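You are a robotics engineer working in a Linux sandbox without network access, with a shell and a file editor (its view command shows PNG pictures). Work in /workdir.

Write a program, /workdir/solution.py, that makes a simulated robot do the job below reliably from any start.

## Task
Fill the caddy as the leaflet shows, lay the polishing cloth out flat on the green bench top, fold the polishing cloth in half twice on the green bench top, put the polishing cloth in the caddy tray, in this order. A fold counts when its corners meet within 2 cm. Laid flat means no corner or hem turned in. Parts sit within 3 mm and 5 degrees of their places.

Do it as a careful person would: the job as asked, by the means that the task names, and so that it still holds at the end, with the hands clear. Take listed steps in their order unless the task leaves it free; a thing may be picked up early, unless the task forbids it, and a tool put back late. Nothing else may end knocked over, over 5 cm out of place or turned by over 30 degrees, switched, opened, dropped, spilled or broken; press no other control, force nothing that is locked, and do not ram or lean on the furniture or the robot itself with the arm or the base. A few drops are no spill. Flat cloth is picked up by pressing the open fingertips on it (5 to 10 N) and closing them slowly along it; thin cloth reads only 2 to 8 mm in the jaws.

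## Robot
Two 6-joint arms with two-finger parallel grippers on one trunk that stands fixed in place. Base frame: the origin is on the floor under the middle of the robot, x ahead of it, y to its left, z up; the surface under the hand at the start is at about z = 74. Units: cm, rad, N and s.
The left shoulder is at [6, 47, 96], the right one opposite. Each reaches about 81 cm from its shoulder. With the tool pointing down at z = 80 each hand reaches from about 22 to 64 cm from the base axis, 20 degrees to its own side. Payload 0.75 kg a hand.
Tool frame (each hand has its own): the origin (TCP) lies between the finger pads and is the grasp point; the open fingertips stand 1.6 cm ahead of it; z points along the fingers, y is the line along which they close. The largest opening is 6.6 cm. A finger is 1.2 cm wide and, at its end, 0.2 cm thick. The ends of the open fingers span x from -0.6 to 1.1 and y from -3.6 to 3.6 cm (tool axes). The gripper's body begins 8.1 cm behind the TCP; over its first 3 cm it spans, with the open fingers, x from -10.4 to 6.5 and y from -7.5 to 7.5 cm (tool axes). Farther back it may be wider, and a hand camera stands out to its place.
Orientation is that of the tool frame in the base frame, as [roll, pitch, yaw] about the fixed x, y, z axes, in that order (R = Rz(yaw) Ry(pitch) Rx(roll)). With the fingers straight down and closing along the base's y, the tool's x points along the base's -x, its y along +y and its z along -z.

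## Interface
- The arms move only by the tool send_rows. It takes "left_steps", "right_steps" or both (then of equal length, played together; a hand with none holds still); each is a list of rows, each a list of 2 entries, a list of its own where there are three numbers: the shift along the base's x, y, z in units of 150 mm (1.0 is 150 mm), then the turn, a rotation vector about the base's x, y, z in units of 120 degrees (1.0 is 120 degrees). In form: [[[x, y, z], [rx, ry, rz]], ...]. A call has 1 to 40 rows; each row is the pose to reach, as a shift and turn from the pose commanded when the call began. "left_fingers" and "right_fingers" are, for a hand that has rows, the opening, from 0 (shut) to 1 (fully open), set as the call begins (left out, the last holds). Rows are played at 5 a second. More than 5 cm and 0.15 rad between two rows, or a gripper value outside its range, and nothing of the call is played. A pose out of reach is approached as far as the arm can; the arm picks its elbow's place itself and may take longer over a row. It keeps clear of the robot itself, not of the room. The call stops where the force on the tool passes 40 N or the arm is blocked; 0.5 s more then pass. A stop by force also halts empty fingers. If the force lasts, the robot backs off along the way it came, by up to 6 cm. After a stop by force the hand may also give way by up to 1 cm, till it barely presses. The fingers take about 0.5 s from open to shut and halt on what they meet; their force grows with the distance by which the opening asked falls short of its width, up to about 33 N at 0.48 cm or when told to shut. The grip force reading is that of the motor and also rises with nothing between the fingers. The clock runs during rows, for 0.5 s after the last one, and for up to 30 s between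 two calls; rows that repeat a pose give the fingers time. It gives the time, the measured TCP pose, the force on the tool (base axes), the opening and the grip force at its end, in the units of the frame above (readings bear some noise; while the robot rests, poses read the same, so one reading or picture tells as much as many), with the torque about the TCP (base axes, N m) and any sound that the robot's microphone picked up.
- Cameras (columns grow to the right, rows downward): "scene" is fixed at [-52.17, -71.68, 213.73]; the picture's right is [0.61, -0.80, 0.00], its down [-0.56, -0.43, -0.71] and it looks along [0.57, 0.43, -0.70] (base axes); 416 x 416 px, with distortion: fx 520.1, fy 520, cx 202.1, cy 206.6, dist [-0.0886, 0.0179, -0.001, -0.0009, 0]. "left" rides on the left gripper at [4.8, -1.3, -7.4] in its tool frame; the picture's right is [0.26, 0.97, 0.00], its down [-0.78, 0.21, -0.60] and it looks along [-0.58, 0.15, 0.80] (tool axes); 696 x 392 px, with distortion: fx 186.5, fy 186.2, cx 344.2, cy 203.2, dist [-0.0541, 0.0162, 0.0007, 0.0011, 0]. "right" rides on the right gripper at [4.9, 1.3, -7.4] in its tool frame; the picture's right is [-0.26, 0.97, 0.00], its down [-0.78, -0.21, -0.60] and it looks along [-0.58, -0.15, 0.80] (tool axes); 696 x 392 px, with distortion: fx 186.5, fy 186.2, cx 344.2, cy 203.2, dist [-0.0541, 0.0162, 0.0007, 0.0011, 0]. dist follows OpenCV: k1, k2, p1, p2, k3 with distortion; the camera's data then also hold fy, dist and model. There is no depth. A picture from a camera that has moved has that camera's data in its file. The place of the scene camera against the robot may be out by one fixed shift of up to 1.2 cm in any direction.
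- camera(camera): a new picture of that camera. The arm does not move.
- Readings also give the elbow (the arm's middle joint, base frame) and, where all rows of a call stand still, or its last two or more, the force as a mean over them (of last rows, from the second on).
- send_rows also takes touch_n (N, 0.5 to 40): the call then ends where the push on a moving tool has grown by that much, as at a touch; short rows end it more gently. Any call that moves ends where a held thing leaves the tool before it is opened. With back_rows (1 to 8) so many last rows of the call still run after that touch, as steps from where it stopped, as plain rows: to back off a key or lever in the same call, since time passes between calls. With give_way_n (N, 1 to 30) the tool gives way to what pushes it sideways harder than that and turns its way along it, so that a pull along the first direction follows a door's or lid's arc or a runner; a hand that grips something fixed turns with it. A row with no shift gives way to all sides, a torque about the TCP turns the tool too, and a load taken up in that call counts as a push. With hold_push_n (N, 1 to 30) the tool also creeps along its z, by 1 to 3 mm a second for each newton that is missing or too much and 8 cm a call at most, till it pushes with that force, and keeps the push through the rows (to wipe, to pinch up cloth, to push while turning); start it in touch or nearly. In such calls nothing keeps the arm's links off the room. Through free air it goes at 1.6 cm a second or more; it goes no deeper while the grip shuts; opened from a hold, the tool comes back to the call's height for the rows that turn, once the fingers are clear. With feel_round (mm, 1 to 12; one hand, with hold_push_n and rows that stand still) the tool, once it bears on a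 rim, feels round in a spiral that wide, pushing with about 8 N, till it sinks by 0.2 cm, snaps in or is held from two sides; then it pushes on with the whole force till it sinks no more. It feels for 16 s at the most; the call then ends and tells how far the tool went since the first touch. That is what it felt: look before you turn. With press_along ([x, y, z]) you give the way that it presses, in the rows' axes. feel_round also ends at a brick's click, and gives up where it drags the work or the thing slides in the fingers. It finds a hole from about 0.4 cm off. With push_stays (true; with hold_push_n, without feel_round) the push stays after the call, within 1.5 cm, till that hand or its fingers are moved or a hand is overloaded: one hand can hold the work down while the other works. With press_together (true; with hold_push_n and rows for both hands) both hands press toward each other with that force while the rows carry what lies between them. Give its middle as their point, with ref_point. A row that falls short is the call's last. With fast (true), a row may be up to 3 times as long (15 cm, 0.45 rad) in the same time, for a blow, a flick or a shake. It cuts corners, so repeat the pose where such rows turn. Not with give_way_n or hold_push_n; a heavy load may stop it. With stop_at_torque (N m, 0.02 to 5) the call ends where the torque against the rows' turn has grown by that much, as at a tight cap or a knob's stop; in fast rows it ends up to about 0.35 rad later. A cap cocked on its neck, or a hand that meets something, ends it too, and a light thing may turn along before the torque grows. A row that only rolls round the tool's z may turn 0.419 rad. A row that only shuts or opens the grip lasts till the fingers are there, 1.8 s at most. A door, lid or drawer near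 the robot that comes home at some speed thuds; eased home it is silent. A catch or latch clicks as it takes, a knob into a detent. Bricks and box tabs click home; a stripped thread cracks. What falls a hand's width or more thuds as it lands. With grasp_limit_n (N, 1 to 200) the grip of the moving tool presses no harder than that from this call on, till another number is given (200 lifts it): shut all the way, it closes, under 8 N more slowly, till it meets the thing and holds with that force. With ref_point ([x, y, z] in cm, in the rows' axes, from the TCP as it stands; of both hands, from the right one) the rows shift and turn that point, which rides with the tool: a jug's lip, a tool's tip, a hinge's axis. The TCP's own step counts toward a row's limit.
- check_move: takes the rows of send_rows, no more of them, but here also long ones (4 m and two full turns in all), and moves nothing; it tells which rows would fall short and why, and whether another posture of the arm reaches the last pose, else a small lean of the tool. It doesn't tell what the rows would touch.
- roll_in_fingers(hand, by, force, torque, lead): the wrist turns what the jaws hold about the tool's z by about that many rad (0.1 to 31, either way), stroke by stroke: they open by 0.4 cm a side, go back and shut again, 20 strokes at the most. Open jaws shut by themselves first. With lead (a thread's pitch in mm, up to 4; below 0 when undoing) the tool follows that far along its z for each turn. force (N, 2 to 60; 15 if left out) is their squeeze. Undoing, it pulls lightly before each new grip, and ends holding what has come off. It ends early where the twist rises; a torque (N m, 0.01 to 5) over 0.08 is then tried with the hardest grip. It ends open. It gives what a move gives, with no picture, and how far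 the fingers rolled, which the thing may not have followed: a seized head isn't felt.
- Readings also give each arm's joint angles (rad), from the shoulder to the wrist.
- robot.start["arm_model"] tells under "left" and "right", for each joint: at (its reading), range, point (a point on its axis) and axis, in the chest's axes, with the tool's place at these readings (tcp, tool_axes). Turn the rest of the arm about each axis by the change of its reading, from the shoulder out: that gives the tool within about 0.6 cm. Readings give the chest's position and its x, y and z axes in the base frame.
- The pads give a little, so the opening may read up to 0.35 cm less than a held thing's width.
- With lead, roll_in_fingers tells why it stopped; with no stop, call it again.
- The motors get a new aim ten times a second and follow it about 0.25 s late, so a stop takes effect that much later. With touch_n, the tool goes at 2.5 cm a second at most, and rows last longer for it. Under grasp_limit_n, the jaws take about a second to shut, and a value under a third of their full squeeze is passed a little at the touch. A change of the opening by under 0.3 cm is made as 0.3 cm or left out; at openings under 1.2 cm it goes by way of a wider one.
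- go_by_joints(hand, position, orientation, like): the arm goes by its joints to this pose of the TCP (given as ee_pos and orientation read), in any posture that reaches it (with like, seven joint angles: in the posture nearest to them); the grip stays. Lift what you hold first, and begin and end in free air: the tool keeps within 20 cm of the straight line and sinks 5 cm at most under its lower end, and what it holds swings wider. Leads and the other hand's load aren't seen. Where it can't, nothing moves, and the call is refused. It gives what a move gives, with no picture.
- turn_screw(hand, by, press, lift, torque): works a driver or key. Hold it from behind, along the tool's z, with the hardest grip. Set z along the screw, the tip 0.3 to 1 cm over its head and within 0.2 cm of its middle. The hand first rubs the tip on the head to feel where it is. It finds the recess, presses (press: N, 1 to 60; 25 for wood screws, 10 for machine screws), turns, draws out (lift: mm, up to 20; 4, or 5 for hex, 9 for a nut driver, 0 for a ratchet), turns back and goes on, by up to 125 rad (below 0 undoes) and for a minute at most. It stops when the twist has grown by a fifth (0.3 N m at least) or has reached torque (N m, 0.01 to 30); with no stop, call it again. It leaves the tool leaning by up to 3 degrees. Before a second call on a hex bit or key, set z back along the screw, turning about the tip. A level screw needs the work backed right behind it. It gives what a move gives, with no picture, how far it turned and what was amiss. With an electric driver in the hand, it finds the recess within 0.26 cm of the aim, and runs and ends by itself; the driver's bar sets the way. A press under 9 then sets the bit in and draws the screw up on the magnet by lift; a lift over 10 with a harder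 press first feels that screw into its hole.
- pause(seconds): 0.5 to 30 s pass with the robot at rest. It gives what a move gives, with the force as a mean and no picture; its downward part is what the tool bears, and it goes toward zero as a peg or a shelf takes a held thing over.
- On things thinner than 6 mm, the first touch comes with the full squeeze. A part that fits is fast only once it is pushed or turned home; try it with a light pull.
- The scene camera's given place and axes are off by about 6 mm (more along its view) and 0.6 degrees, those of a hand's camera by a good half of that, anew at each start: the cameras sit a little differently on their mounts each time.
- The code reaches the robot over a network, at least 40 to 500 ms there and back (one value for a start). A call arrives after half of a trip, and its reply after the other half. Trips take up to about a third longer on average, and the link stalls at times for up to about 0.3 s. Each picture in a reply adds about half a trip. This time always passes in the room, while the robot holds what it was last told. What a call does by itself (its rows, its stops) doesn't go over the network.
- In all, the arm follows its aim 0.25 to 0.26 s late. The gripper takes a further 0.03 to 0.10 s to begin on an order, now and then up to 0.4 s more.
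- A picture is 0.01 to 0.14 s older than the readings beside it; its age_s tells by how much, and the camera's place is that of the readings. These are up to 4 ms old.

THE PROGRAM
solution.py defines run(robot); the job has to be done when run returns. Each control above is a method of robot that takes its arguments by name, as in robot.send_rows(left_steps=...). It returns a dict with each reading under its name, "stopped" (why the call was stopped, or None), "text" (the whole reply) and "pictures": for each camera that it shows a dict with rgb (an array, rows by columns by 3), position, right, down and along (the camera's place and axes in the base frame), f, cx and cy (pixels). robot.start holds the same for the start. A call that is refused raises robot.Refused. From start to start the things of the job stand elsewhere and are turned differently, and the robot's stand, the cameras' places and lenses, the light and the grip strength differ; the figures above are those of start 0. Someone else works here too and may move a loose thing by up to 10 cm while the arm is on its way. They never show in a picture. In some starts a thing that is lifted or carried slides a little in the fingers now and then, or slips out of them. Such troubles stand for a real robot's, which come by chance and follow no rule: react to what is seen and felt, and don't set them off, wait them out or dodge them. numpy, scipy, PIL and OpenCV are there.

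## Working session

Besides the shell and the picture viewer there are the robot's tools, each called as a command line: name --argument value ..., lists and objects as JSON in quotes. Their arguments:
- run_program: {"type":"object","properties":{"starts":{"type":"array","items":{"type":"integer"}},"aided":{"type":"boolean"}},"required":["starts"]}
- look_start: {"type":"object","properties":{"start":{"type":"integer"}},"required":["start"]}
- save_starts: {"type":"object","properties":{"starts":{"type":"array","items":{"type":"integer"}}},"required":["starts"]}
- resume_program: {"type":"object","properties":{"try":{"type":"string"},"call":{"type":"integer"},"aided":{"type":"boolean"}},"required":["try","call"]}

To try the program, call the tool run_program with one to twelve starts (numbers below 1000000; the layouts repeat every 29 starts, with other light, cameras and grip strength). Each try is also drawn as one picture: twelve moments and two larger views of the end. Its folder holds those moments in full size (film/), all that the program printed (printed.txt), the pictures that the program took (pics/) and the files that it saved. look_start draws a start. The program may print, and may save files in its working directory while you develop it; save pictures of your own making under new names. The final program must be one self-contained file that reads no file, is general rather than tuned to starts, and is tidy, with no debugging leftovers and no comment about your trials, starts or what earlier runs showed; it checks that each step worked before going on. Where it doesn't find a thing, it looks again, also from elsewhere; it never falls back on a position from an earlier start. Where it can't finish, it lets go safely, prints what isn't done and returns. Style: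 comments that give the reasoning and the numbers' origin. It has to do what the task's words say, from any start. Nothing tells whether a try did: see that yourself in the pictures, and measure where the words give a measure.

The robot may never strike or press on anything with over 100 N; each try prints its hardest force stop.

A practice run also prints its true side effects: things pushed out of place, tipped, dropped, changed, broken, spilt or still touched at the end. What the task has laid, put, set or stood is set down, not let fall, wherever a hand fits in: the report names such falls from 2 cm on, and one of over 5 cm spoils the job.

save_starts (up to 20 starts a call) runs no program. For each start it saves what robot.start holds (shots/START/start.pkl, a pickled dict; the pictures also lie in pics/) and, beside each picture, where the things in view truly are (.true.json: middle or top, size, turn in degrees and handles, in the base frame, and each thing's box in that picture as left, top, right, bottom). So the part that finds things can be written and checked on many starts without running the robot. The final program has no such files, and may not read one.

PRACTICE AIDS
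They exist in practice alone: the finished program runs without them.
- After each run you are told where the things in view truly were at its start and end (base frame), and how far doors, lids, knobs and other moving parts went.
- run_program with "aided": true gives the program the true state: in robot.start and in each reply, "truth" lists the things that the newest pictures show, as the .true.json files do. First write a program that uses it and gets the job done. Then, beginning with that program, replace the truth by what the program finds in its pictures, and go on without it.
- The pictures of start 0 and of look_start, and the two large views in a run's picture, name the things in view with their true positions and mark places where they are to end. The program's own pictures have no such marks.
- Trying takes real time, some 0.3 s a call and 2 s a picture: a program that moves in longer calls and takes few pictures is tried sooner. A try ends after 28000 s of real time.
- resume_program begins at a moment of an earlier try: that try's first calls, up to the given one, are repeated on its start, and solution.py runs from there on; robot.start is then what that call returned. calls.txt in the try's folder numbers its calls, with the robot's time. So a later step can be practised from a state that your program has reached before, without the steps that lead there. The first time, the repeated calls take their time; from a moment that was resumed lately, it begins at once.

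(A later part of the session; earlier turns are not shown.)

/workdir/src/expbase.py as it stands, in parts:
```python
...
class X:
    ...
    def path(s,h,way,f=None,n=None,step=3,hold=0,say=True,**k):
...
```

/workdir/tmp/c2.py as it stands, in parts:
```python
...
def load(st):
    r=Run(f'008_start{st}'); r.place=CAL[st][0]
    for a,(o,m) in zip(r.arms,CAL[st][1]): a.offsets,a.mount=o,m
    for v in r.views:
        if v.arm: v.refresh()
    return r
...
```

View /workdir/tmp/v.png

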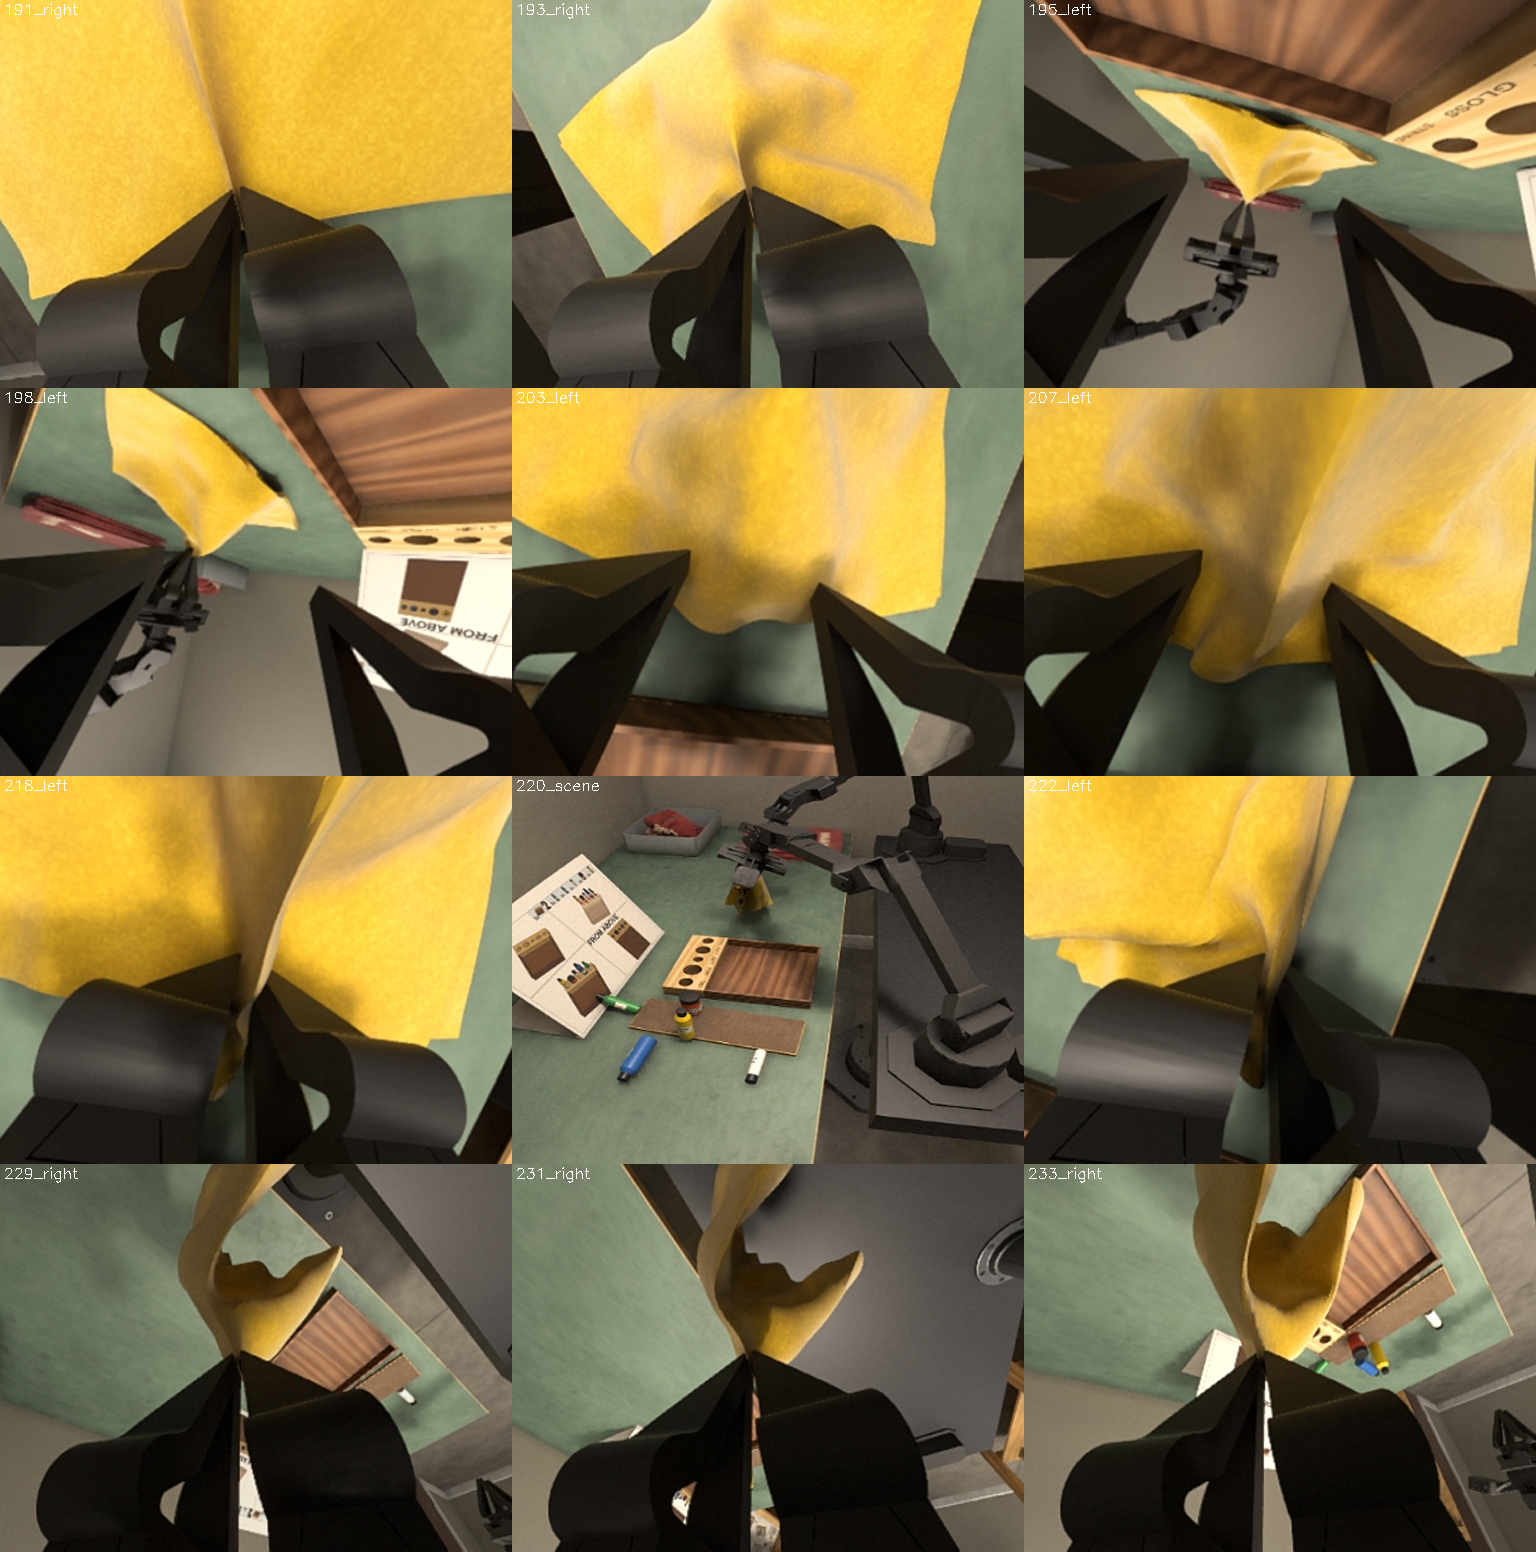

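```bash
cd /workdir; cat > tmp/lg.py <<'E'
import sys,pickle,numpy as np
L=pickle.load(open('/workdir/runs/'+sys.argv[1]+'/log.pkl','rb')); a,b=map(int,sys.argv[2:4])
r=lambda x,n=1:np.round(x,n).tolist()
for d in L[a-1:b]:
    if d['call']=='camera': print(d['n'],'cam',d['args']['camera']); continue
    k=d['args']; C=[t['own_corners'] for t in d.get('truth') or [] if 'polish' in t['name']]
    print(d['n'],round(d['time_s'],1),''.join(s[0].upper()+str(len(k[s+'_steps']))+(f"f{k[s+'_fingers']*6.6:.1f}" if s+'_fingers' in k else '') for s in('left','right') if s+'_steps' in k),'P' if 'hold_push_n' in k else '',
      *[f"{r(d[s+'_ee_pos'])} w{d[s+'_gripper_width']} g{d[s+'_grip_force']}" for s in('left','right')],d['stopped'] or '',str(r(np.array(C[0])-[0,0,74])).replace(' ','') if C else '')
E
python3 tmp/lg.py 028_start482 36 76
```

```text
36 364.3 R4f4.5 P [36.5, 54.0, 100.7] w2.44 g0.1 [42.2, -14.2, 75.8] w4.51 g0.0  [[57.7,0.1,0.8],[26.6,1.0,0.3],[26.3,-0.5,0.3],[57.7,-0.3,0.6]]
37 370.6 R4f0.0 P [36.5, 54.0, 100.7] w2.44 g0.1 [42.4, -14.0, 75.8] w0.74 g2.9  [[57.6,-1.1,0.8],[26.7,-0.5,0.3],[26.4,-1.3,0.4],[57.6,-1.2,0.6]]
38 372.3 R5  [36.5, 54.0, 100.7] w2.44 g0.0 [42.1, -14.7, 76.9] w0.22 g19.6  [[57.3,-1.4,0.8],[27.0,-0.7,0.3],[26.7,-1.5,0.4],[57.4,-1.5,0.6]]
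39 cam right
40 374.9 R9  [36.4, 54.0, 100.7] w2.44 g0.2 [42.2, -11.1, 83.4] w0.22 g19.5  [[57.0,-2.9,0.7],[27.3,-2.0,0.3],[27.1,-2.8,0.3],[57.1,-3.0,0.6]]
41 cam right
42 380.5 L23f6.6  [43.2, 16.0, 85.6] w6.59 g0.0 [42.3, -11.0, 83.6] w0.22 g19.7  [[57.0,-2.9,0.7],[27.5,-2.1,0.3],[27.2,-2.9,0.3],[57.1,-3.0,0.6]]
43 cam left
44 383.2 L16f6.6  [35.5, 16.6, 82.4] w6.59 g0.1 [42.4, -11.0, 83.7] w0.22 g19.5  [[57.0,-2.9,0.7],[27.5,-2.2,0.3],[27.3,-2.9,0.3],[57.1,-3.0,0.6]]
45 385.6 L9f6.6  [29.9, 12.3, 88.8] w6.59 g0.1 [42.4, -10.9, 83.8] w0.22 g19.6  [[57.0,-2.9,0.7],[27.6,-2.2,0.3],[27.4,-3.0,0.3],[57.0,-3.0,0.6]]
46 cam left
47 389.2 L28f5.5  [35.1, 7.5, 84.9] w5.48 g0.1 [42.4, -10.9, 83.9] w0.22 g19.9  [[57.0,-2.9,0.7],[27.7,-2.2,0.3],[27.5,-3.0,0.3],[57.0,-3.0,0.6]]
48 393.7 L19f5.5  [42.5, 5.7, 84.4] w5.48 g0.0 [42.4, -10.9, 84.0] w0.22 g19.8  [[56.9,-2.9,0.7],[27.8,-2.2,0.3],[27.6,-3.0,0.3],[57.0,-3.0,0.6]]
49 395.6 L6f5.5  [42.0, -1.2, 81.3] w5.48 g0.1 [42.4, -10.8, 84.0] w0.22 g19.4  [[56.9,-2.9,0.7],[27.8,-2.3,0.3],[27.6,-3.0,0.3],[57.0,-3.1,0.6]]
50 cam left
51 397.8 L7  [42.4, -3.0, 76.7] w5.48 g0.0 [42.4, -10.8, 84.0] w0.22 g19.9  [[56.4,-2.8,0.7],[28.7,-2.4,0.3],[27.8,-3.0,0.3],[56.7,-3.1,0.7]]
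52 398.9 L2  [42.4, -3.3, 76.5] w5.48 g0.1 [42.4, -10.8, 84.1] w0.22 g19.7  [[56.3,-2.8,0.7],[28.7,-2.5,0.3],[27.8,-3.0,0.3],[56.6,-3.1,0.7]]
53 399.9 L2  [42.2, -3.4, 76.5] w5.48 g0.1 [42.4, -10.8, 84.1] w0.22 g19.4  [[56.2,-2.8,0.7],[28.6,-2.6,0.3],[27.7,-3.1,0.3],[56.5,-3.1,0.7]]
54 cam left
55 406.2 L3f0.0  [42.1, -3.4, 76.6] w0.52 g2.7 [42.4, -10.8, 84.2] w0.22 g20.1  [[53.1,-1.7,0.5],[30.8,-1.8,0.3],[29.0,-2.6,0.3],[54.3,-2.2,0.6]]
56 407.3 L2f0.0  [42.1, -3.4, 76.7] w0.52 g2.3 [42.4, -10.8, 84.2] w0.22 g20.0  [[53.0,-1.7,0.5],[30.8,-1.8,0.3],[29.0,-2.6,0.3],[54.2,-2.2,0.6]]
57 408.3 L2f0.0  [42.1, -3.4, 76.7] w0.52 g2.4 [42.4, -10.8, 84.2] w0.22 g20.2  [[53.0,-1.7,0.5],[30.8,-1.8,0.3],[29.0,-2.6,0.3],[54.2,-2.2,0.6]]
58 409.4 L2f0.0  [42.1, -3.4, 76.7] w0.52 g2.3 [42.4, -10.8, 84.2] w0.22 g19.6  [[53.0,-1.7,0.5],[30.8,-1.8,0.3],[29.0,-2.6,0.3],[54.2,-2.2,0.6]]
59 410.5 L2f0.0  [42.1, -3.4, 76.7] w0.52 g2.1 [42.4, -10.8, 84.2] w0.22 g19.9  [[52.9,-1.7,0.5],[30.8,-1.8,0.3],[29.0,-2.6,0.3],[54.1,-2.1,0.6]]
60 411.6 L2f0.0  [42.1, -3.4, 76.7] w0.52 g2.7 [42.4, -10.8, 84.2] w0.22 g20.0  [[52.9,-1.7,0.5],[30.8,-1.8,0.3],[29.1,-2.6,0.3],[54.1,-2.1,0.6]]
61 412.8 L2f0.0  [42.1, -3.4, 76.8] w0.52 g2.1 [42.4, -10.8, 84.2] w0.22 g19.9  [[52.9,-1.7,0.5],[30.8,-1.8,0.3],[29.1,-2.6,0.3],[54.1,-2.1,0.6]]
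62 413.8 L2f0.0  [42.1, -3.4, 76.8] w0.52 g1.9 [42.4, -10.8, 84.2] w0.22 g19.7  [[52.9,-1.7,0.5],[30.8,-1.8,0.3],[29.1,-2.6,0.3],[54.1,-2.1,0.6]]
63 414.9 L2f0.0  [42.1, -3.4, 76.8] w0.33 g19.8 [42.4, -10.8, 84.2] w0.22 g19.9  [[52.6,-1.7,0.4],[31.3,-1.7,0.4],[29.4,-2.4,0.3],[53.2,-2.3,0.6]]
64 cam left
65 419.2 L17R17  [48.6, -3.6, 92.2] w0.33 g20.3 [48.8, -13.7, 91.7] w0.22 g20.0  [[50.2,-1.4,5.9],[49.9,-3.9,5.2],[49.6,-2.7,3.2],[50.5,-2.6,4.2]]
66 cam scene
67 423.7 L17R17  [31.3, -2.2, 77.6] w0.33 g20.1 [31.8, -14.3, 77.1] w0.22 g19.9  [[41.6,0.6,0.3],[41.6,-2.4,0.1],[43.2,-0.3,0.1],[42.8,-0.5,0.9]]
68 cam left
69 426.3 L3f2.4  [31.2, -2.5, 77.7] w2.44 g0.0 [32.2, -15.0, 76.8] w0.22 g19.7  [[41.2,0.8,0.3],[41.4,-2.3,0.1],[42.8,0.0,0.1],[42.5,-0.2,0.9]]
70 432.3 R3f2.4  [31.2, -2.4, 77.7] w2.44 g0.0 [32.0, -15.1, 76.7] w2.41 g0.1  [[41.2,0.9,0.3],[41.4,-2.3,0.1],[42.8,0.0,0.1],[42.5,-0.2,0.9]]
71 434.3 L13R13  [29.5, -2.4, 79.1] w2.44 g0.1 [30.5, -15.1, 76.3] w2.41 g0.2  [[41.2,0.9,0.3],[41.4,-2.2,0.1],[42.8,0.0,0.1],[42.5,-0.2,0.9]]
72 439.2 L21  [36.8, 53.8, 101.0] w2.44 g0.1 [30.5, -15.2, 76.4] w2.41 g0.0  [[41.4,0.9,0.3],[41.4,-2.2,0.1],[42.8,0.0,0.1],[42.5,-0.2,0.9]]
73 445.2 R27f0.0  [36.6, 53.8, 101.0] w2.44 g0.0 [34.0, -12.3, 116.0] w0.22 g20.4  [[32.3,-16.0,21.3],[32.9,-17.7,21.6],[35.8,-15.5,20.0],[33.7,-13.9,20.2]]
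74 cam right
75 447.9 R9f0.0  [36.6, 53.8, 101.0] w2.44 g0.1 [12.9, -19.8, 115.3] w0.22 g20.3  [[12.8,-23.5,20.8],[14.4,-25.0,21.1],[15.4,-21.2,19.2],[13.1,-20.5,19.6]]
76 cam right
```

```bash
cd /workdir; for s in 480 481 482 483 484 485 488 489 490 491; do echo == $s; awk '/LOOK fold1/{f=1} f' runs/026_start$s/log.txt | grep -E "LOOK|up |hang|laid|TROU" | cut -c1-200 | head -7; done
```

```text
== 480
LOOK fold1 149 363.6 2 0.5 [31.96, 14.84, 32.02, 15.55] 0.59 T[[26.5,1.6,0.2],[58.0,0.3,0.1],[58.7,-0.3,0.1],[27.1,1.4,0.1]] open 0.51 top 75.3
  up [0.18, 0.2] 386.2 T[[27.1,2.0,0.1],[57.1,0.8,0.1],[58.2,0.1,0.1],[27.2,1.4,0.1]] open 0.48 top 77.1
  hang 391.3 [0.0, 0.0] 12.57 T[[46.4,0.4,3.1],[54.9,-0.8,4.3],[50.8,-8.7,0.1],[43.5,-13.3,0.1]] open 0.19 top 93.4
  laid T[[43.0,0.9,0.3],[47.2,0.1,0.1],[49.5,-9.6,0.1],[42.0,-14.6,0.5]] open 0.33 top 78.1
LOOK fold2 172 409.1 1 0.33 [15.09, 15.95, 25.94, 25.81] 10.42 T[[42.9,0.8,0.3],[46.9,0.1,0.1],[49.5,-9.6,0.1],[42.0,-14.6,0.5]] open 0.33 top 78.4
  up [0.24, 0.29] 428.8 T[[42.2,0.6,0.5],[45.4,-0.2,0.1],[49.6,-9.6,0.1],[41.5,-14.9,0.2]] open 0.32 top 78.3
  hang 439.3 [0.0, 0.0] 14.01 T[[44.2,36.4,11.3],[48.3,33.3,10.1],[50.1,23.4,3.7],[44.4,18.2,4.8]] open 0.15 top 97.5
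== 481
LOOK fold1 168 409.4 2 0.5 [32.37, 15.35, 31.41, 15.62] 1.17 T[[59.0,-1.6,0.2],[28.1,0.6,0.8],[27.2,-0.3,0.4],[58.8,-1.0,0.1]] open 0.51 top 75.7
  up [0.22, 0.17] 429.7 T[[56.9,0.6,0.4],[30.8,1.8,0.5],[27.5,0.0,0.4],[58.6,-0.9,0.1]] open 0.47 top 77.1
  hang 434.3 [0.0, 0.0] 12.58 T[[52.5,2.2,7.5],[47.0,1.9,6.8],[41.9,-8.9,0.1],[52.2,-5.8,0.1]] open 0.2 top 93.3
  laid T[[45.7,2.2,0.2],[39.8,1.6,0.1],[41.6,-8.8,0.1],[48.1,-8.0,0.7]] open 0.34 top 77.6
LOOK fold2 189 452.1 1 0.34 [18.27, 18.17, 17.84, 20.35] 1.58 T[[45.4,1.5,0.1],[39.5,2.5,0.1],[41.6,-8.8,0.1],[47.8,-7.9,0.6]] open 0.35 top 77.6
  up [0.31, 0.34] 472.8 T[[44.1,0.9,0.1],[37.3,2.2,0.1],[41.6,-8.7,0.3],[47.6,-8.5,0.7]] open 0.3 top 79.1
  hang 482.2 [-0.0, -0.0] 14.34 T[[55.9,22.4,9.9],[51.8,26.9,15.3],[55.6,14.8,8.0],[54.9,8.9,7.9]] open 0.17 top 97.5
== 482
LOOK fold1 140 343.4 2 0.5 [31.22, 15.09, 31.89, 15.58] 0.64 T[[57.2,-0.2,0.9],[26.1,1.5,0.3],[25.8,-0.1,0.3],[57.3,-0.4,0.6]] open 0.51 top 75.5
  up [0.18, 0.18] 366.5 T[[56.8,-0.3,0.8],[26.4,1.4,0.3],[25.9,-0.1,0.3],[57.0,-0.7,0.6]] open 0.48 top 77.1
  hang 371.3 [0.0, 0.0] 12.56 T[[54.8,-0.1,4.6],[47.6,-1.1,4.0],[45.8,-7.3,0.1],[54.2,-8.2,0.1]] open 0.19 top 92.7
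  laid T[[48.0,-0.3,0.1],[42.3,-0.5,0.1],[46.1,-8.1,0.2],[50.9,-11.0,0.6]] open 0.32 top 78.1
LOOK fold2 164 388.6 1 0.32 [15.33, 14.75, 22.85, 21.73] 5.54 T[[48.0,-0.3,0.1],[42.4,-0.5,0.1],[46.1,-8.1,0.2],[50.9,-11.0,0.5]] open 0.33 top 78.8
  up [0.15, 0.3] 413.3 T[[47.6,-0.6,0.1],[42.3,-0.5,0.1],[46.1,-8.2,0.2],[50.8,-11.0,0.6]] open 0.32 top 78.5
  hang 422.9 [1.0, 1.0] 12.75 T[[50.8,27.4,9.4],[48.8,27.3,8.5],[51.9,15.7,4.8],[52.0,13.7,3.3]] open 0.13 top 97.5
== 483
LOOK fold1 238 569.1 3 0.49 [31.43, 15.14, 31.4, 15.28] 0.57 T[[58.2,-0.2,0.9],[28.3,0.2,1.6],[27.0,0.9,0.1],[58.7,0.0,0.1]] open 0.52 top 75.6
  up [0.25, 0.0] 590.2 T[[56.7,1.5,0.9],[30.8,1.5,1.6],[28.0,1.6,0.1],[57.8,0.9,0.1]] open 0.45 top 76.7
  up [0.19] 603.0 T[[56.1,0.6,0.8],[30.9,1.5,1.6],[28.0,1.6,0.1],[57.5,-0.0,0.1]] open 0.46 top 76.9
  hang 607.8 [0.0, 0.0] 12.46 T[[52.2,-0.0,7.3],[46.6,2.6,7.2],[46.8,0.0,2.2],[51.8,-1.8,4.9]] open 0.14 top 93.6
  laid T[[42.8,0.2,0.4],[39.1,2.4,0.1],[46.2,0.8,0.1],[44.9,-1.3,0.3]] open 0.28 top 77.9
LOOK fold2 269 629.9 1 0.28 [17.09, 17.89, 15.5, 17.26] 1.94 T[[42.9,0.1,0.5],[39.1,2.4,0.1],[46.2,0.8,0.1],[44.9,-1.3,0.3]] open 0.29 top 78.0
  up [0.28, 0.19] 650.0 T[[41.5,0.6,0.4],[37.6,2.5,0.1],[45.0,1.3,0.2],[43.7,-0.8,0.3]] open 0.27 top 78.6
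== 484
LOOK fold1 153 382.2 3 0.49 [31.92, 15.53, 30.92, 15.23] 1.04 T[[27.4,-2.6,0.1],[26.5,-4.3,0.1],[58.2,-4.1,0.1],[58.6,-4.4,0.4]] open 0.5 top 76.3
  up [3.26, 0.19] 401.9 T[[27.8,-2.6,0.1],[26.7,-4.2,0.1],[58.2,-4.3,0.1],[58.5,-4.6,0.5]] open 0.48 top 77.9
  up [0.14] 414.5 T[[28.3,-2.5,0.1],[26.9,-4.1,0.1],[58.1,-4.4,0.1],[57.9,-4.2,0.5]] open 0.47 top 78.1
  hang 419.2 [0.0, 0.0] 12.53 T[[48.0,-4.5,2.7],[42.7,-15.6,0.1],[50.2,-14.3,0.1],[55.2,-4.7,5.0]] open 0.19 top 93.4
  laid T[[43.3,-4.5,0.5],[40.1,-16.2,0.1],[49.9,-14.0,0.1],[46.2,-4.6,0.1]] open 0.32 top 78.3
LOOK fold2 184 438.3 1 0.33 [15.19, 18.64, 23.07, 19.19] 3.96 T[[43.0,-4.5,0.5],[40.0,-16.3,0.1],[49.9,-14.0,0.1],[46.1,-4.5,0.2]] open 0.33 top 78.6
  up [0.17, 0.32] 461.2 T[[41.4,-4.3,0.3],[39.6,-16.5,0.1],[49.9,-14.0,0.1],[44.2,-3.5,0.2]] open 0.31 top 79.3
== 485
LOOK fold1 237 543.4 2 0.49 [31.49, 15.07, 31.11, 15.74] 0.59 T[[26.5,-0.3,0.1],[58.4,-0.9,0.1],[58.6,-1.0,0.2],[27.5,0.9,1.8]] open 0.51 top 75.8
  up [0.18, 0.2] 563.7 T[[26.7,-0.0,0.1],[57.8,-1.2,0.1],[57.6,-1.1,0.2],[27.2,0.7,1.7]] open 0.48 top 76.5
  hang 568.6 [0.0, 0.0] 12.52 T[[43.5,-8.2,0.1],[54.9,-9.3,0.1],[54.8,1.0,6.6],[47.9,-0.2,5.3]] open 0.19 top 93.9
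  laid T[[42.8,-8.2,0.1],[49.8,-10.4,0.1],[46.9,-0.2,0.1],[42.3,0.2,0.1]] open 0.3 top 78.0
LOOK fold2 258 586.6 1 0.3 [16.55, 14.93, 21.0, 19.59] 4.44 T[[42.7,-8.2,0.1],[49.5,-10.1,0.1],[46.2,-0.8,0.1],[41.8,0.1,0.1]] open 0.3 top 78.3
  up [0.0, 0.23] 607.0 T[[42.4,-8.3,0.1],[48.6,-9.6,0.1],[45.2,-1.7,0.1],[41.2,-0.3,0.1]] open 0.29 top 79.1
  up [0.0] 618.8 T[[42.4,-8.3,0.1],[48.7,-9.6,0.1],[44.8,-1.5,0.1],[41.0,-0.3,0.1]] open 0.29 top 79.1
== 488
LOOK fold1 218 526.1 2 0.5 [31.55, 14.94, 31.81, 15.76] 0.69 T[[58.3,0.4,0.1],[26.7,0.7,0.1],[26.8,1.7,0.1],[58.1,0.6,0.2]] open 0.51 top 75.2
  up [0.18, 0.2] 549.6 T[[57.5,0.9,0.1],[26.4,0.7,0.2],[27.2,2.0,0.1],[56.8,1.3,0.1]] open 0.49 top 76.7
  hang 554.7 [0.0, 0.0] 12.72 T[[53.7,-10.4,0.1],[44.3,-11.8,0.1],[46.9,-0.0,3.4],[55.1,0.0,5.2]] open 0.2 top 93.4
  laid T[[51.5,-12.6,0.1],[42.4,-13.6,0.6],[41.7,-0.2,0.1],[46.4,0.6,0.1]] open 0.33 top 78.2
LOOK fold2 241 573.0 1 0.33 [13.76, 18.38, 22.55, 22.69] 5.67 T[[51.6,-12.6,0.1],[42.4,-13.6,0.7],[41.7,-0.2,0.1],[46.4,0.7,0.1]] open 0.33 top 78.4
  up [0.22, 0.26] 595.2 T[[51.0,-11.5,0.1],[42.3,-13.6,0.6],[39.7,-0.5,0.1],[44.0,1.0,0.1]] open 0.32 top 78.0
  hang 605.0 [0.0, 0.0] 13.76 T[[54.1,10.3,3.1],[48.2,10.9,5.6],[48.4,26.7,9.6],[51.9,24.6,7.6]] open 0.14 top 96.9
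== 489
LOOK fold1 240 528.3 1 0.5 [31.64, 15.15, 31.7, 15.74] 0.46 T[[26.9,0.1,0.3],[27.3,1.0,0.3],[58.4,-0.0,0.9],[58.7,0.3,0.1]] open 0.5 top 75.5
  up [0.25, 0.18] 549.5 T[[27.6,0.9,0.6],[31.2,3.6,0.3],[55.6,1.8,0.5],[56.6,1.4,0.1]] open 0.47 top 77.1
  hang 554.1 [0.0, 0.0] 12.74 T[[45.5,-0.1,2.9],[46.1,2.5,5.3],[55.6,-0.2,5.1],[54.5,-0.6,4.1]] open 0.15 top 92.8
  laid T[[44.5,0.0,0.1],[40.3,2.7,0.1],[46.7,0.8,0.6],[47.2,0.6,0.1]] open 0.28 top 76.7
LOOK fold2 264 570.7 1 0.3 [18.7, 17.05, 16.89, 15.96] 1.14 T[[44.4,0.0,0.1],[40.2,2.7,0.1],[46.7,0.7,0.6],[47.1,0.6,0.1]] open 0.3 top 76.2
  up [0.29, 0.2] 589.2 T[[42.8,1.5,0.1],[37.9,3.7,1.4],[44.7,2.3,0.4],[45.8,1.8,0.1]] open 0.28 top 78.1
  hang 598.0 [1.0, 1.0] 13.45 T[[49.6,31.2,14.6],[46.9,29.5,16.3],[53.5,28.6,12.3],[52.6,27.9,9.9]] open 0.14 top 98.4
== 490
LOOK fold1 156 379.6 2 0.5 [31.56, 15.25, 32.04, 15.31] 0.46 T[[26.8,1.1,1.8],[57.6,0.2,0.5],[58.2,-0.2,0.6],[26.9,0.3,0.1]] open 0.51 top 75.8
  up [0.21, 0.19] 402.4 T[[27.0,1.3,1.8],[57.0,0.1,0.5],[57.7,-0.3,0.6],[27.2,0.5,0.1]] open 0.47 top 77.1
  hang 407.5 [0.0, 0.0] 12.51 T[[46.4,0.3,3.4],[56.2,0.7,6.3],[55.8,0.5,5.0],[49.0,-1.5,3.1]] open 0.16 top 92.7
  laid T[[41.4,0.5,0.1],[46.7,0.9,0.5],[47.5,0.5,0.6],[41.8,-2.2,0.4]] open 0.31 top 76.6
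LOOK fold2 179 425.6 1 0.3 [18.69, 16.16, 18.39, 15.68] 0.41 T[[41.4,0.5,0.1],[46.7,0.9,0.5],[47.5,0.5,0.6],[41.8,-2.2,0.4]] open 0.31 top 76.2
  up [0.36, 0.19] 445.7 T[[39.2,1.7,0.1],[45.0,2.4,0.5],[45.8,2.0,0.6],[39.4,-0.9,0.4]] open 0.29 top 78.0
  hang 455.3 [0.0, 0.0] 12.69 T[[52.0,29.7,11.9],[53.8,29.2,11.2],[53.6,28.6,8.7],[52.9,27.8,12.2]] open 0.12 top 97.2
== 491
LOOK fold1 158 394.3 3 0.5 [31.07, 15.51, 31.88, 15.55] 0.53 T[[57.2,-2.6,0.1],[25.8,-1.7,0.1],[26.1,-1.4,0.6],[57.0,-2.4,0.2]] open 0.51 top 75.0
  up [0.18, 0.0] 413.9 T[[56.5,-1.6,0.1],[25.8,-1.6,0.1],[26.3,-1.4,0.5],[55.7,-1.1,0.1]] open 0.49 top 75.6
  up [0.18] 426.0 T[[56.2,-2.0,0.1],[25.6,-1.8,0.1],[26.2,-1.6,0.5],[55.3,-1.4,0.1]] open 0.48 top 76.4
  hang 430.8 [0.0, 0.0] 12.95 T[[54.4,-13.4,0.1],[41.8,-15.3,0.1],[44.5,-4.1,2.4],[49.7,-4.4,7.1]] open 0.2 top 92.6
  laid T[[51.6,-15.5,0.1],[41.8,-15.4,0.1],[42.6,-3.3,0.1],[43.4,-2.5,0.1]] open 0.33 top 78.0
LOOK fold2 186 449.9 1 0.32 [12.78, 17.3, 23.01, 24.68] 6.1 T[[51.3,-14.9,0.1],[41.6,-15.7,0.1],[43.6,-3.0,0.1],[42.7,-1.7,0.1]] open 0.33 top 77.9
  up [0.0, 0.33] 473.1 T[[50.7,-14.8,0.1],[41.0,-16.2,0.1],[42.4,-3.4,0.1],[41.6,-2.4,0.1]] open 0.31 top 78.7
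```

```bash
cd /workdir; for s in 480 481 482 483 484 485 488 489 490 491; do echo == $s; awk '/LOOK fold1/{f=1} /LOOK fold2/{f=0} f' runs/026_start$s/log.txt | grep -E "sighted left|pressed|shut|up " | cut -c1-150 | sed 's/T\[\[.*//' | head -4; done; grep -h -B4 -A1 "^  up" runs/027*/log.txt | tail -8 | cut -c1-200
```

```text
== 480
  sighted left 153 [4.0, -0.2] [0.8, -0.2] 0.08 [0.8799999952316284, 0.9100000262260437] [42.81, -0.3, 74.2] 0.0
  pressed [[[-0.08, 0.12, 0.16], 11.1], [[-0.05, -0.04, -0.09], 8.9]]
  shut [[[0.58, 0.29, 0.33], 0.33, 26.1], [[0.18, 0.06, -0.52], 0.2, 25.7]]
  up [0.18, 0.2] 386.2 
== 481
  sighted left 172 [4.0, -0.2] [0.4, 0.0] -0.01 [0.8700000047683716, 0.9200000166893005] [43.22, -1.63, 74.2] 4.01
  pressed [[[-0.02, -0.03, -0.1], 11.4], [[0.0, -0.1, 0.41], 8.5]]
  shut [[[0.35, -0.13, -0.34], 0.22, 33.0], [[0.11, 0.1, -0.26], 0.22, 33.2]]
  up [0.22, 0.17] 429.7 
== 482
  sighted left 144 [4.0, 0.0] [1.2, -0.2] -0.18 [0.9100000262260437, 0.8999999761581421] [41.73, -1.0, 74.2] 0.0
  pressed [[[-0.05, 0.17, 0.09], 9.0], [[0.07, 0.12, 0.19], 9.5]]
  shut [[[0.01, 0.29, 0.21], 0.41, 19.8], [[0.37, 0.21, -0.24], 0.18, 19.8]]
  up [0.18, 0.18] 366.5 
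== 483
  sighted left 242 [4.0, 0.0] [0.8, 0.0] -0.14 [0.9599999785423279, 0.9200000166893005] [42.93, -1.09, 74.2] 0.0
  pressed [[[-0.04, -0.13, 0.03], 12.0], [[0.01, 0.1, 0.1], 7.9]]
  shut [[[0.19, -0.34, 0.05], 0.25, 32.6], [[0.12, 0.41, -0.55], 0.0, 25.5]]
  up [0.25, 0.0] 590.2 
== 484
  sighted left 157 [4.0, -0.4] [0.2, -0.6] 0.23 [0.6499999761581421, 0.8899999856948853] [42.87, -4.31, 74.2] 16.04
  pressed [[[0.02, -0.14, -0.19], 12.6], [[-0.0, 0.11, 0.12], 10.4]]
  shut [[[0.1, -0.31, -0.28], 3.23, 0.0], [[-0.0, 0.09, -0.11], 0.19, 33.2]]
  up [3.26, 0.19] 401.9 
== 485
  sighted left 241 [4.0, -0.4] [0.4, 0.0] 0.0 [0.8999999761581421, 0.9200000166893005] [42.84, -1.22, 74.2] 4.01
  pressed [[[-0.07, -0.15, -0.1], 11.5], [[-0.06, -0.07, 0.22], 10.0]]
  shut [[[0.39, -0.14, -0.37], 0.18, 21.0], [[0.42, 0.01, -0.2], 0.2, 21.9]]
  up [0.18, 0.2] 563.7 
== 488
  sighted left 222 [4.0, 0.6] [0.8, 0.2] -0.41 [0.8899999856948853, 0.9300000071525574] [42.45, -0.76, 74.2] 0.0
  pressed [[[-0.09, -0.01, 0.09], 9.8], [[0.09, 0.01, 0.1], 10.1]]
  shut [[[0.48, -0.06, 0.19], 0.18, 25.5], [[0.36, 0.23, -0.4], 0.2, 25.9]]
  up [0.18, 0.2] 549.6 
== 489
  sighted left 244 [3.4, 0.4] [1.0, 0.0] -0.21 [0.9300000071525574, 0.9100000262260437] [43.06, -0.97, 74.2] 0.0
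  pressed [[[-0.12, 0.05, 0.03], 10.6], [[0.0, -0.03, 0.2], 10.4]]
  shut [[[0.44, -0.1, 0.29], 0.25, 33.2], [[0.17, 0.18, -0.22], 0.18, 32.8]]
  up [0.25, 0.18] 549.5 
== 490
  sighted left 160 [4.0, 0.0] [0.2, 0.0] -0.03 [0.8899999856948853, 0.9300000071525574] [42.78, -0.81, 74.2] 0.0
  pressed [[[0.01, 0.15, 0.03], 10.4], [[0.06, -0.06, 0.11], 10.3]]
  shut [[[0.24, 0.09, 0.1], 0.42, 33.0], [[0.24, 0.14, -0.3], 0.19, 33.1]]
  up [0.21, 0.19] 402.4 
== 491
  sighted left 162 [4.0, 0.2] [0.2, 0.4] -0.4 [0.699999988079071, 0.9200000166893005] [42.5, -3.71, 74.2] 12.03
  pressed [[[0.2, -0.06, 0.27], 10.6], [[0.04, 0.02, 0.21], 10.6]]
  shut [[[0.54, -0.31, 0.4], 0.18, 32.0], [[0.18, 0.16, -0.46], 0.0, 24.4]]
  up [0.18, 0.0] 413.9 
  hang 329.2 [-90.0, -90.0] 28.85 T[[47.8,-29.2,2.0],[48.2,1.8,2.2],[48.1,1.8,2.0],[47.6,-29.5,2.3]] open 0.06 top 91.9
--
scoop [35.93, 0.48, 74.2] [2.18, 0.0] 0.18
  hover right 32 [0.2, -0.2] 0.8700000047683716 yaw [2.0, 0.0, -0.0] c2 [-7.5, -0.5]
  pressed [[[0.01, 0.01, 0.14], 11.1]]
  shut [[[-0.1, 0.36, 0.34], 0.63, 19.7]]
  up [0.26] 363.4 T[[46.3,-26.0,0.1],[41.2,4.3,0.1],[42.4,2.6,0.1],[43.8,-28.7,0.6]] open 0.47 top 76.6
seg 0 0.26 T[[46.3,-26.0,0.1],[38.2,-0.4,3.4],[40.6,0.4,3.1],[43.8,-28.7,0.6]] open 0.42 top 79.4
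```

```bash
cd /workdir; cat tmp/pics.py; ls runs/026_start482/pics | sed -n 60,140p | tr '\n' ' '; grep -n "sighted\|scoop" runs/026_start482/log.txt | cut -c1-60
```

```text
import sys; sys.path.insert(0,'/workdir/tmp')
from dev import *
# pics.py cols scale crop run:n,n,n ...
ims=[]; sc=float(sys.argv[2]); x0,y0,x1,y1=map(int,sys.argv[3].split(','))
for a in sys.argv[4:]:
    d,ns=a.split(':'); d='/workdir/runs/'+d; L=pickle.load(open(d+'/log.pkl','rb'))
    F={c:[f for f in sorted(glob.glob(d+f'/pics/*_{c}.png')) if not os.path.basename(f).startswith('000_')] for c in('left','right','scene')}
    M={e['n']:F[e['args']['camera']].pop(0) for e in L if e['call']=='camera' and F[e['args']['camera']]}
    for n in ns.split(','):
        im=np.array(Image.open(M[int(n)]).convert('RGB')); im=im if 'scene' in M[int(n)] else im[y0:y1,x0:x1]
        im=cv2.resize(im,None,fx=sc,fy=sc,interpolation=cv2.INTER_CUBIC); cv2.putText(im,d[-3:]+' '+n,(3,14),0,.5,(255,255,255)); ims.append(im)
show(ims,int(sys.argv[1]))
148_right.png 150_left.json 150_left.png 161_scene.json 161_scene.png 169_right.json 169_right.png 171_right.json 171_right.png 173_right.json 173_right.png 175_left.json 175_left.png 186_left.json 186_left.png 187_right.json 187_right.png 189_scene.json 189_scene.png 196_right.json 196_right.png 199_right.json 199_right.png 201_left.json 201_left.png 210_left.json 210_left.png 211_right.json 211_right.png 214_scene.json 214_scene.png 221_left.json 221_left.png 45:  sighted right 119 [0.4, -0.2] [0.8, 0.0] -0.2 [0.930000
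46:  sighted left 121 [0.2, 0.0] [1.0, -0.2] 0.0 [0.94999998
57:  scoop 0.51 [[41.73, -1.0, 74.2], [40.7, -13.26, 74.2]] 
58:  sighted right 142 [3.4, -0.2] [0.8, -0.2] -0.07 [0.9300
59:  sighted left 144 [4.0, 0.0] [1.2, -0.2] -0.18 [0.910000
66:  scoop 0.11 [[31.94, -0.98, 74.2], [31.9, -13.84, 74.2]]
67:  sighted right 166 [0.4, 0.0] [1.0, 0.2] 0.09 [0.9300000
68:  sighted left 168 [0.8, 0.0] [0.8, 0.0] 0.02 [0.92000001
```

```bash
cd /workdir; python3 - <<'E'
import glob,cv2,numpy as np,pickle,os
ims=[]
for s in (480,481,482,483,489,490):
    d=f'runs/026_start{s}'; L=pickle.load(open(d+'/log.pkl','rb'))
    n0=int([l for l in open(d+'/log.txt') if 'LOOK fold1' in l][0].split()[2])
    F=[f for f in sorted(glob.glob(d+'/pics/*_left.png')) if not os.path.basename(f).startswith('000_')]
    M=dict(zip([e['n'] for e in L if e['call']=='camera' and e['args']['camera']=='left'],F))
    for n in [k for k in M if k>n0][:2]:
        im=cv2.imread(M[n])[60:260,200:500]; im=cv2.resize(im,None,fx=1.3,fy=1.3,interpolation=cv2.INTER_CUBIC); cv2.putText(im,f'{s} {n}',(3,14),0,.5,(255,255,255)); ims.append(im)
cv2.imwrite('tmp/v.png',np.vstack([np.hstack(ims[i:i+4]) for i in range(0,12,4)]))
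E
```

```text
(no output)
```

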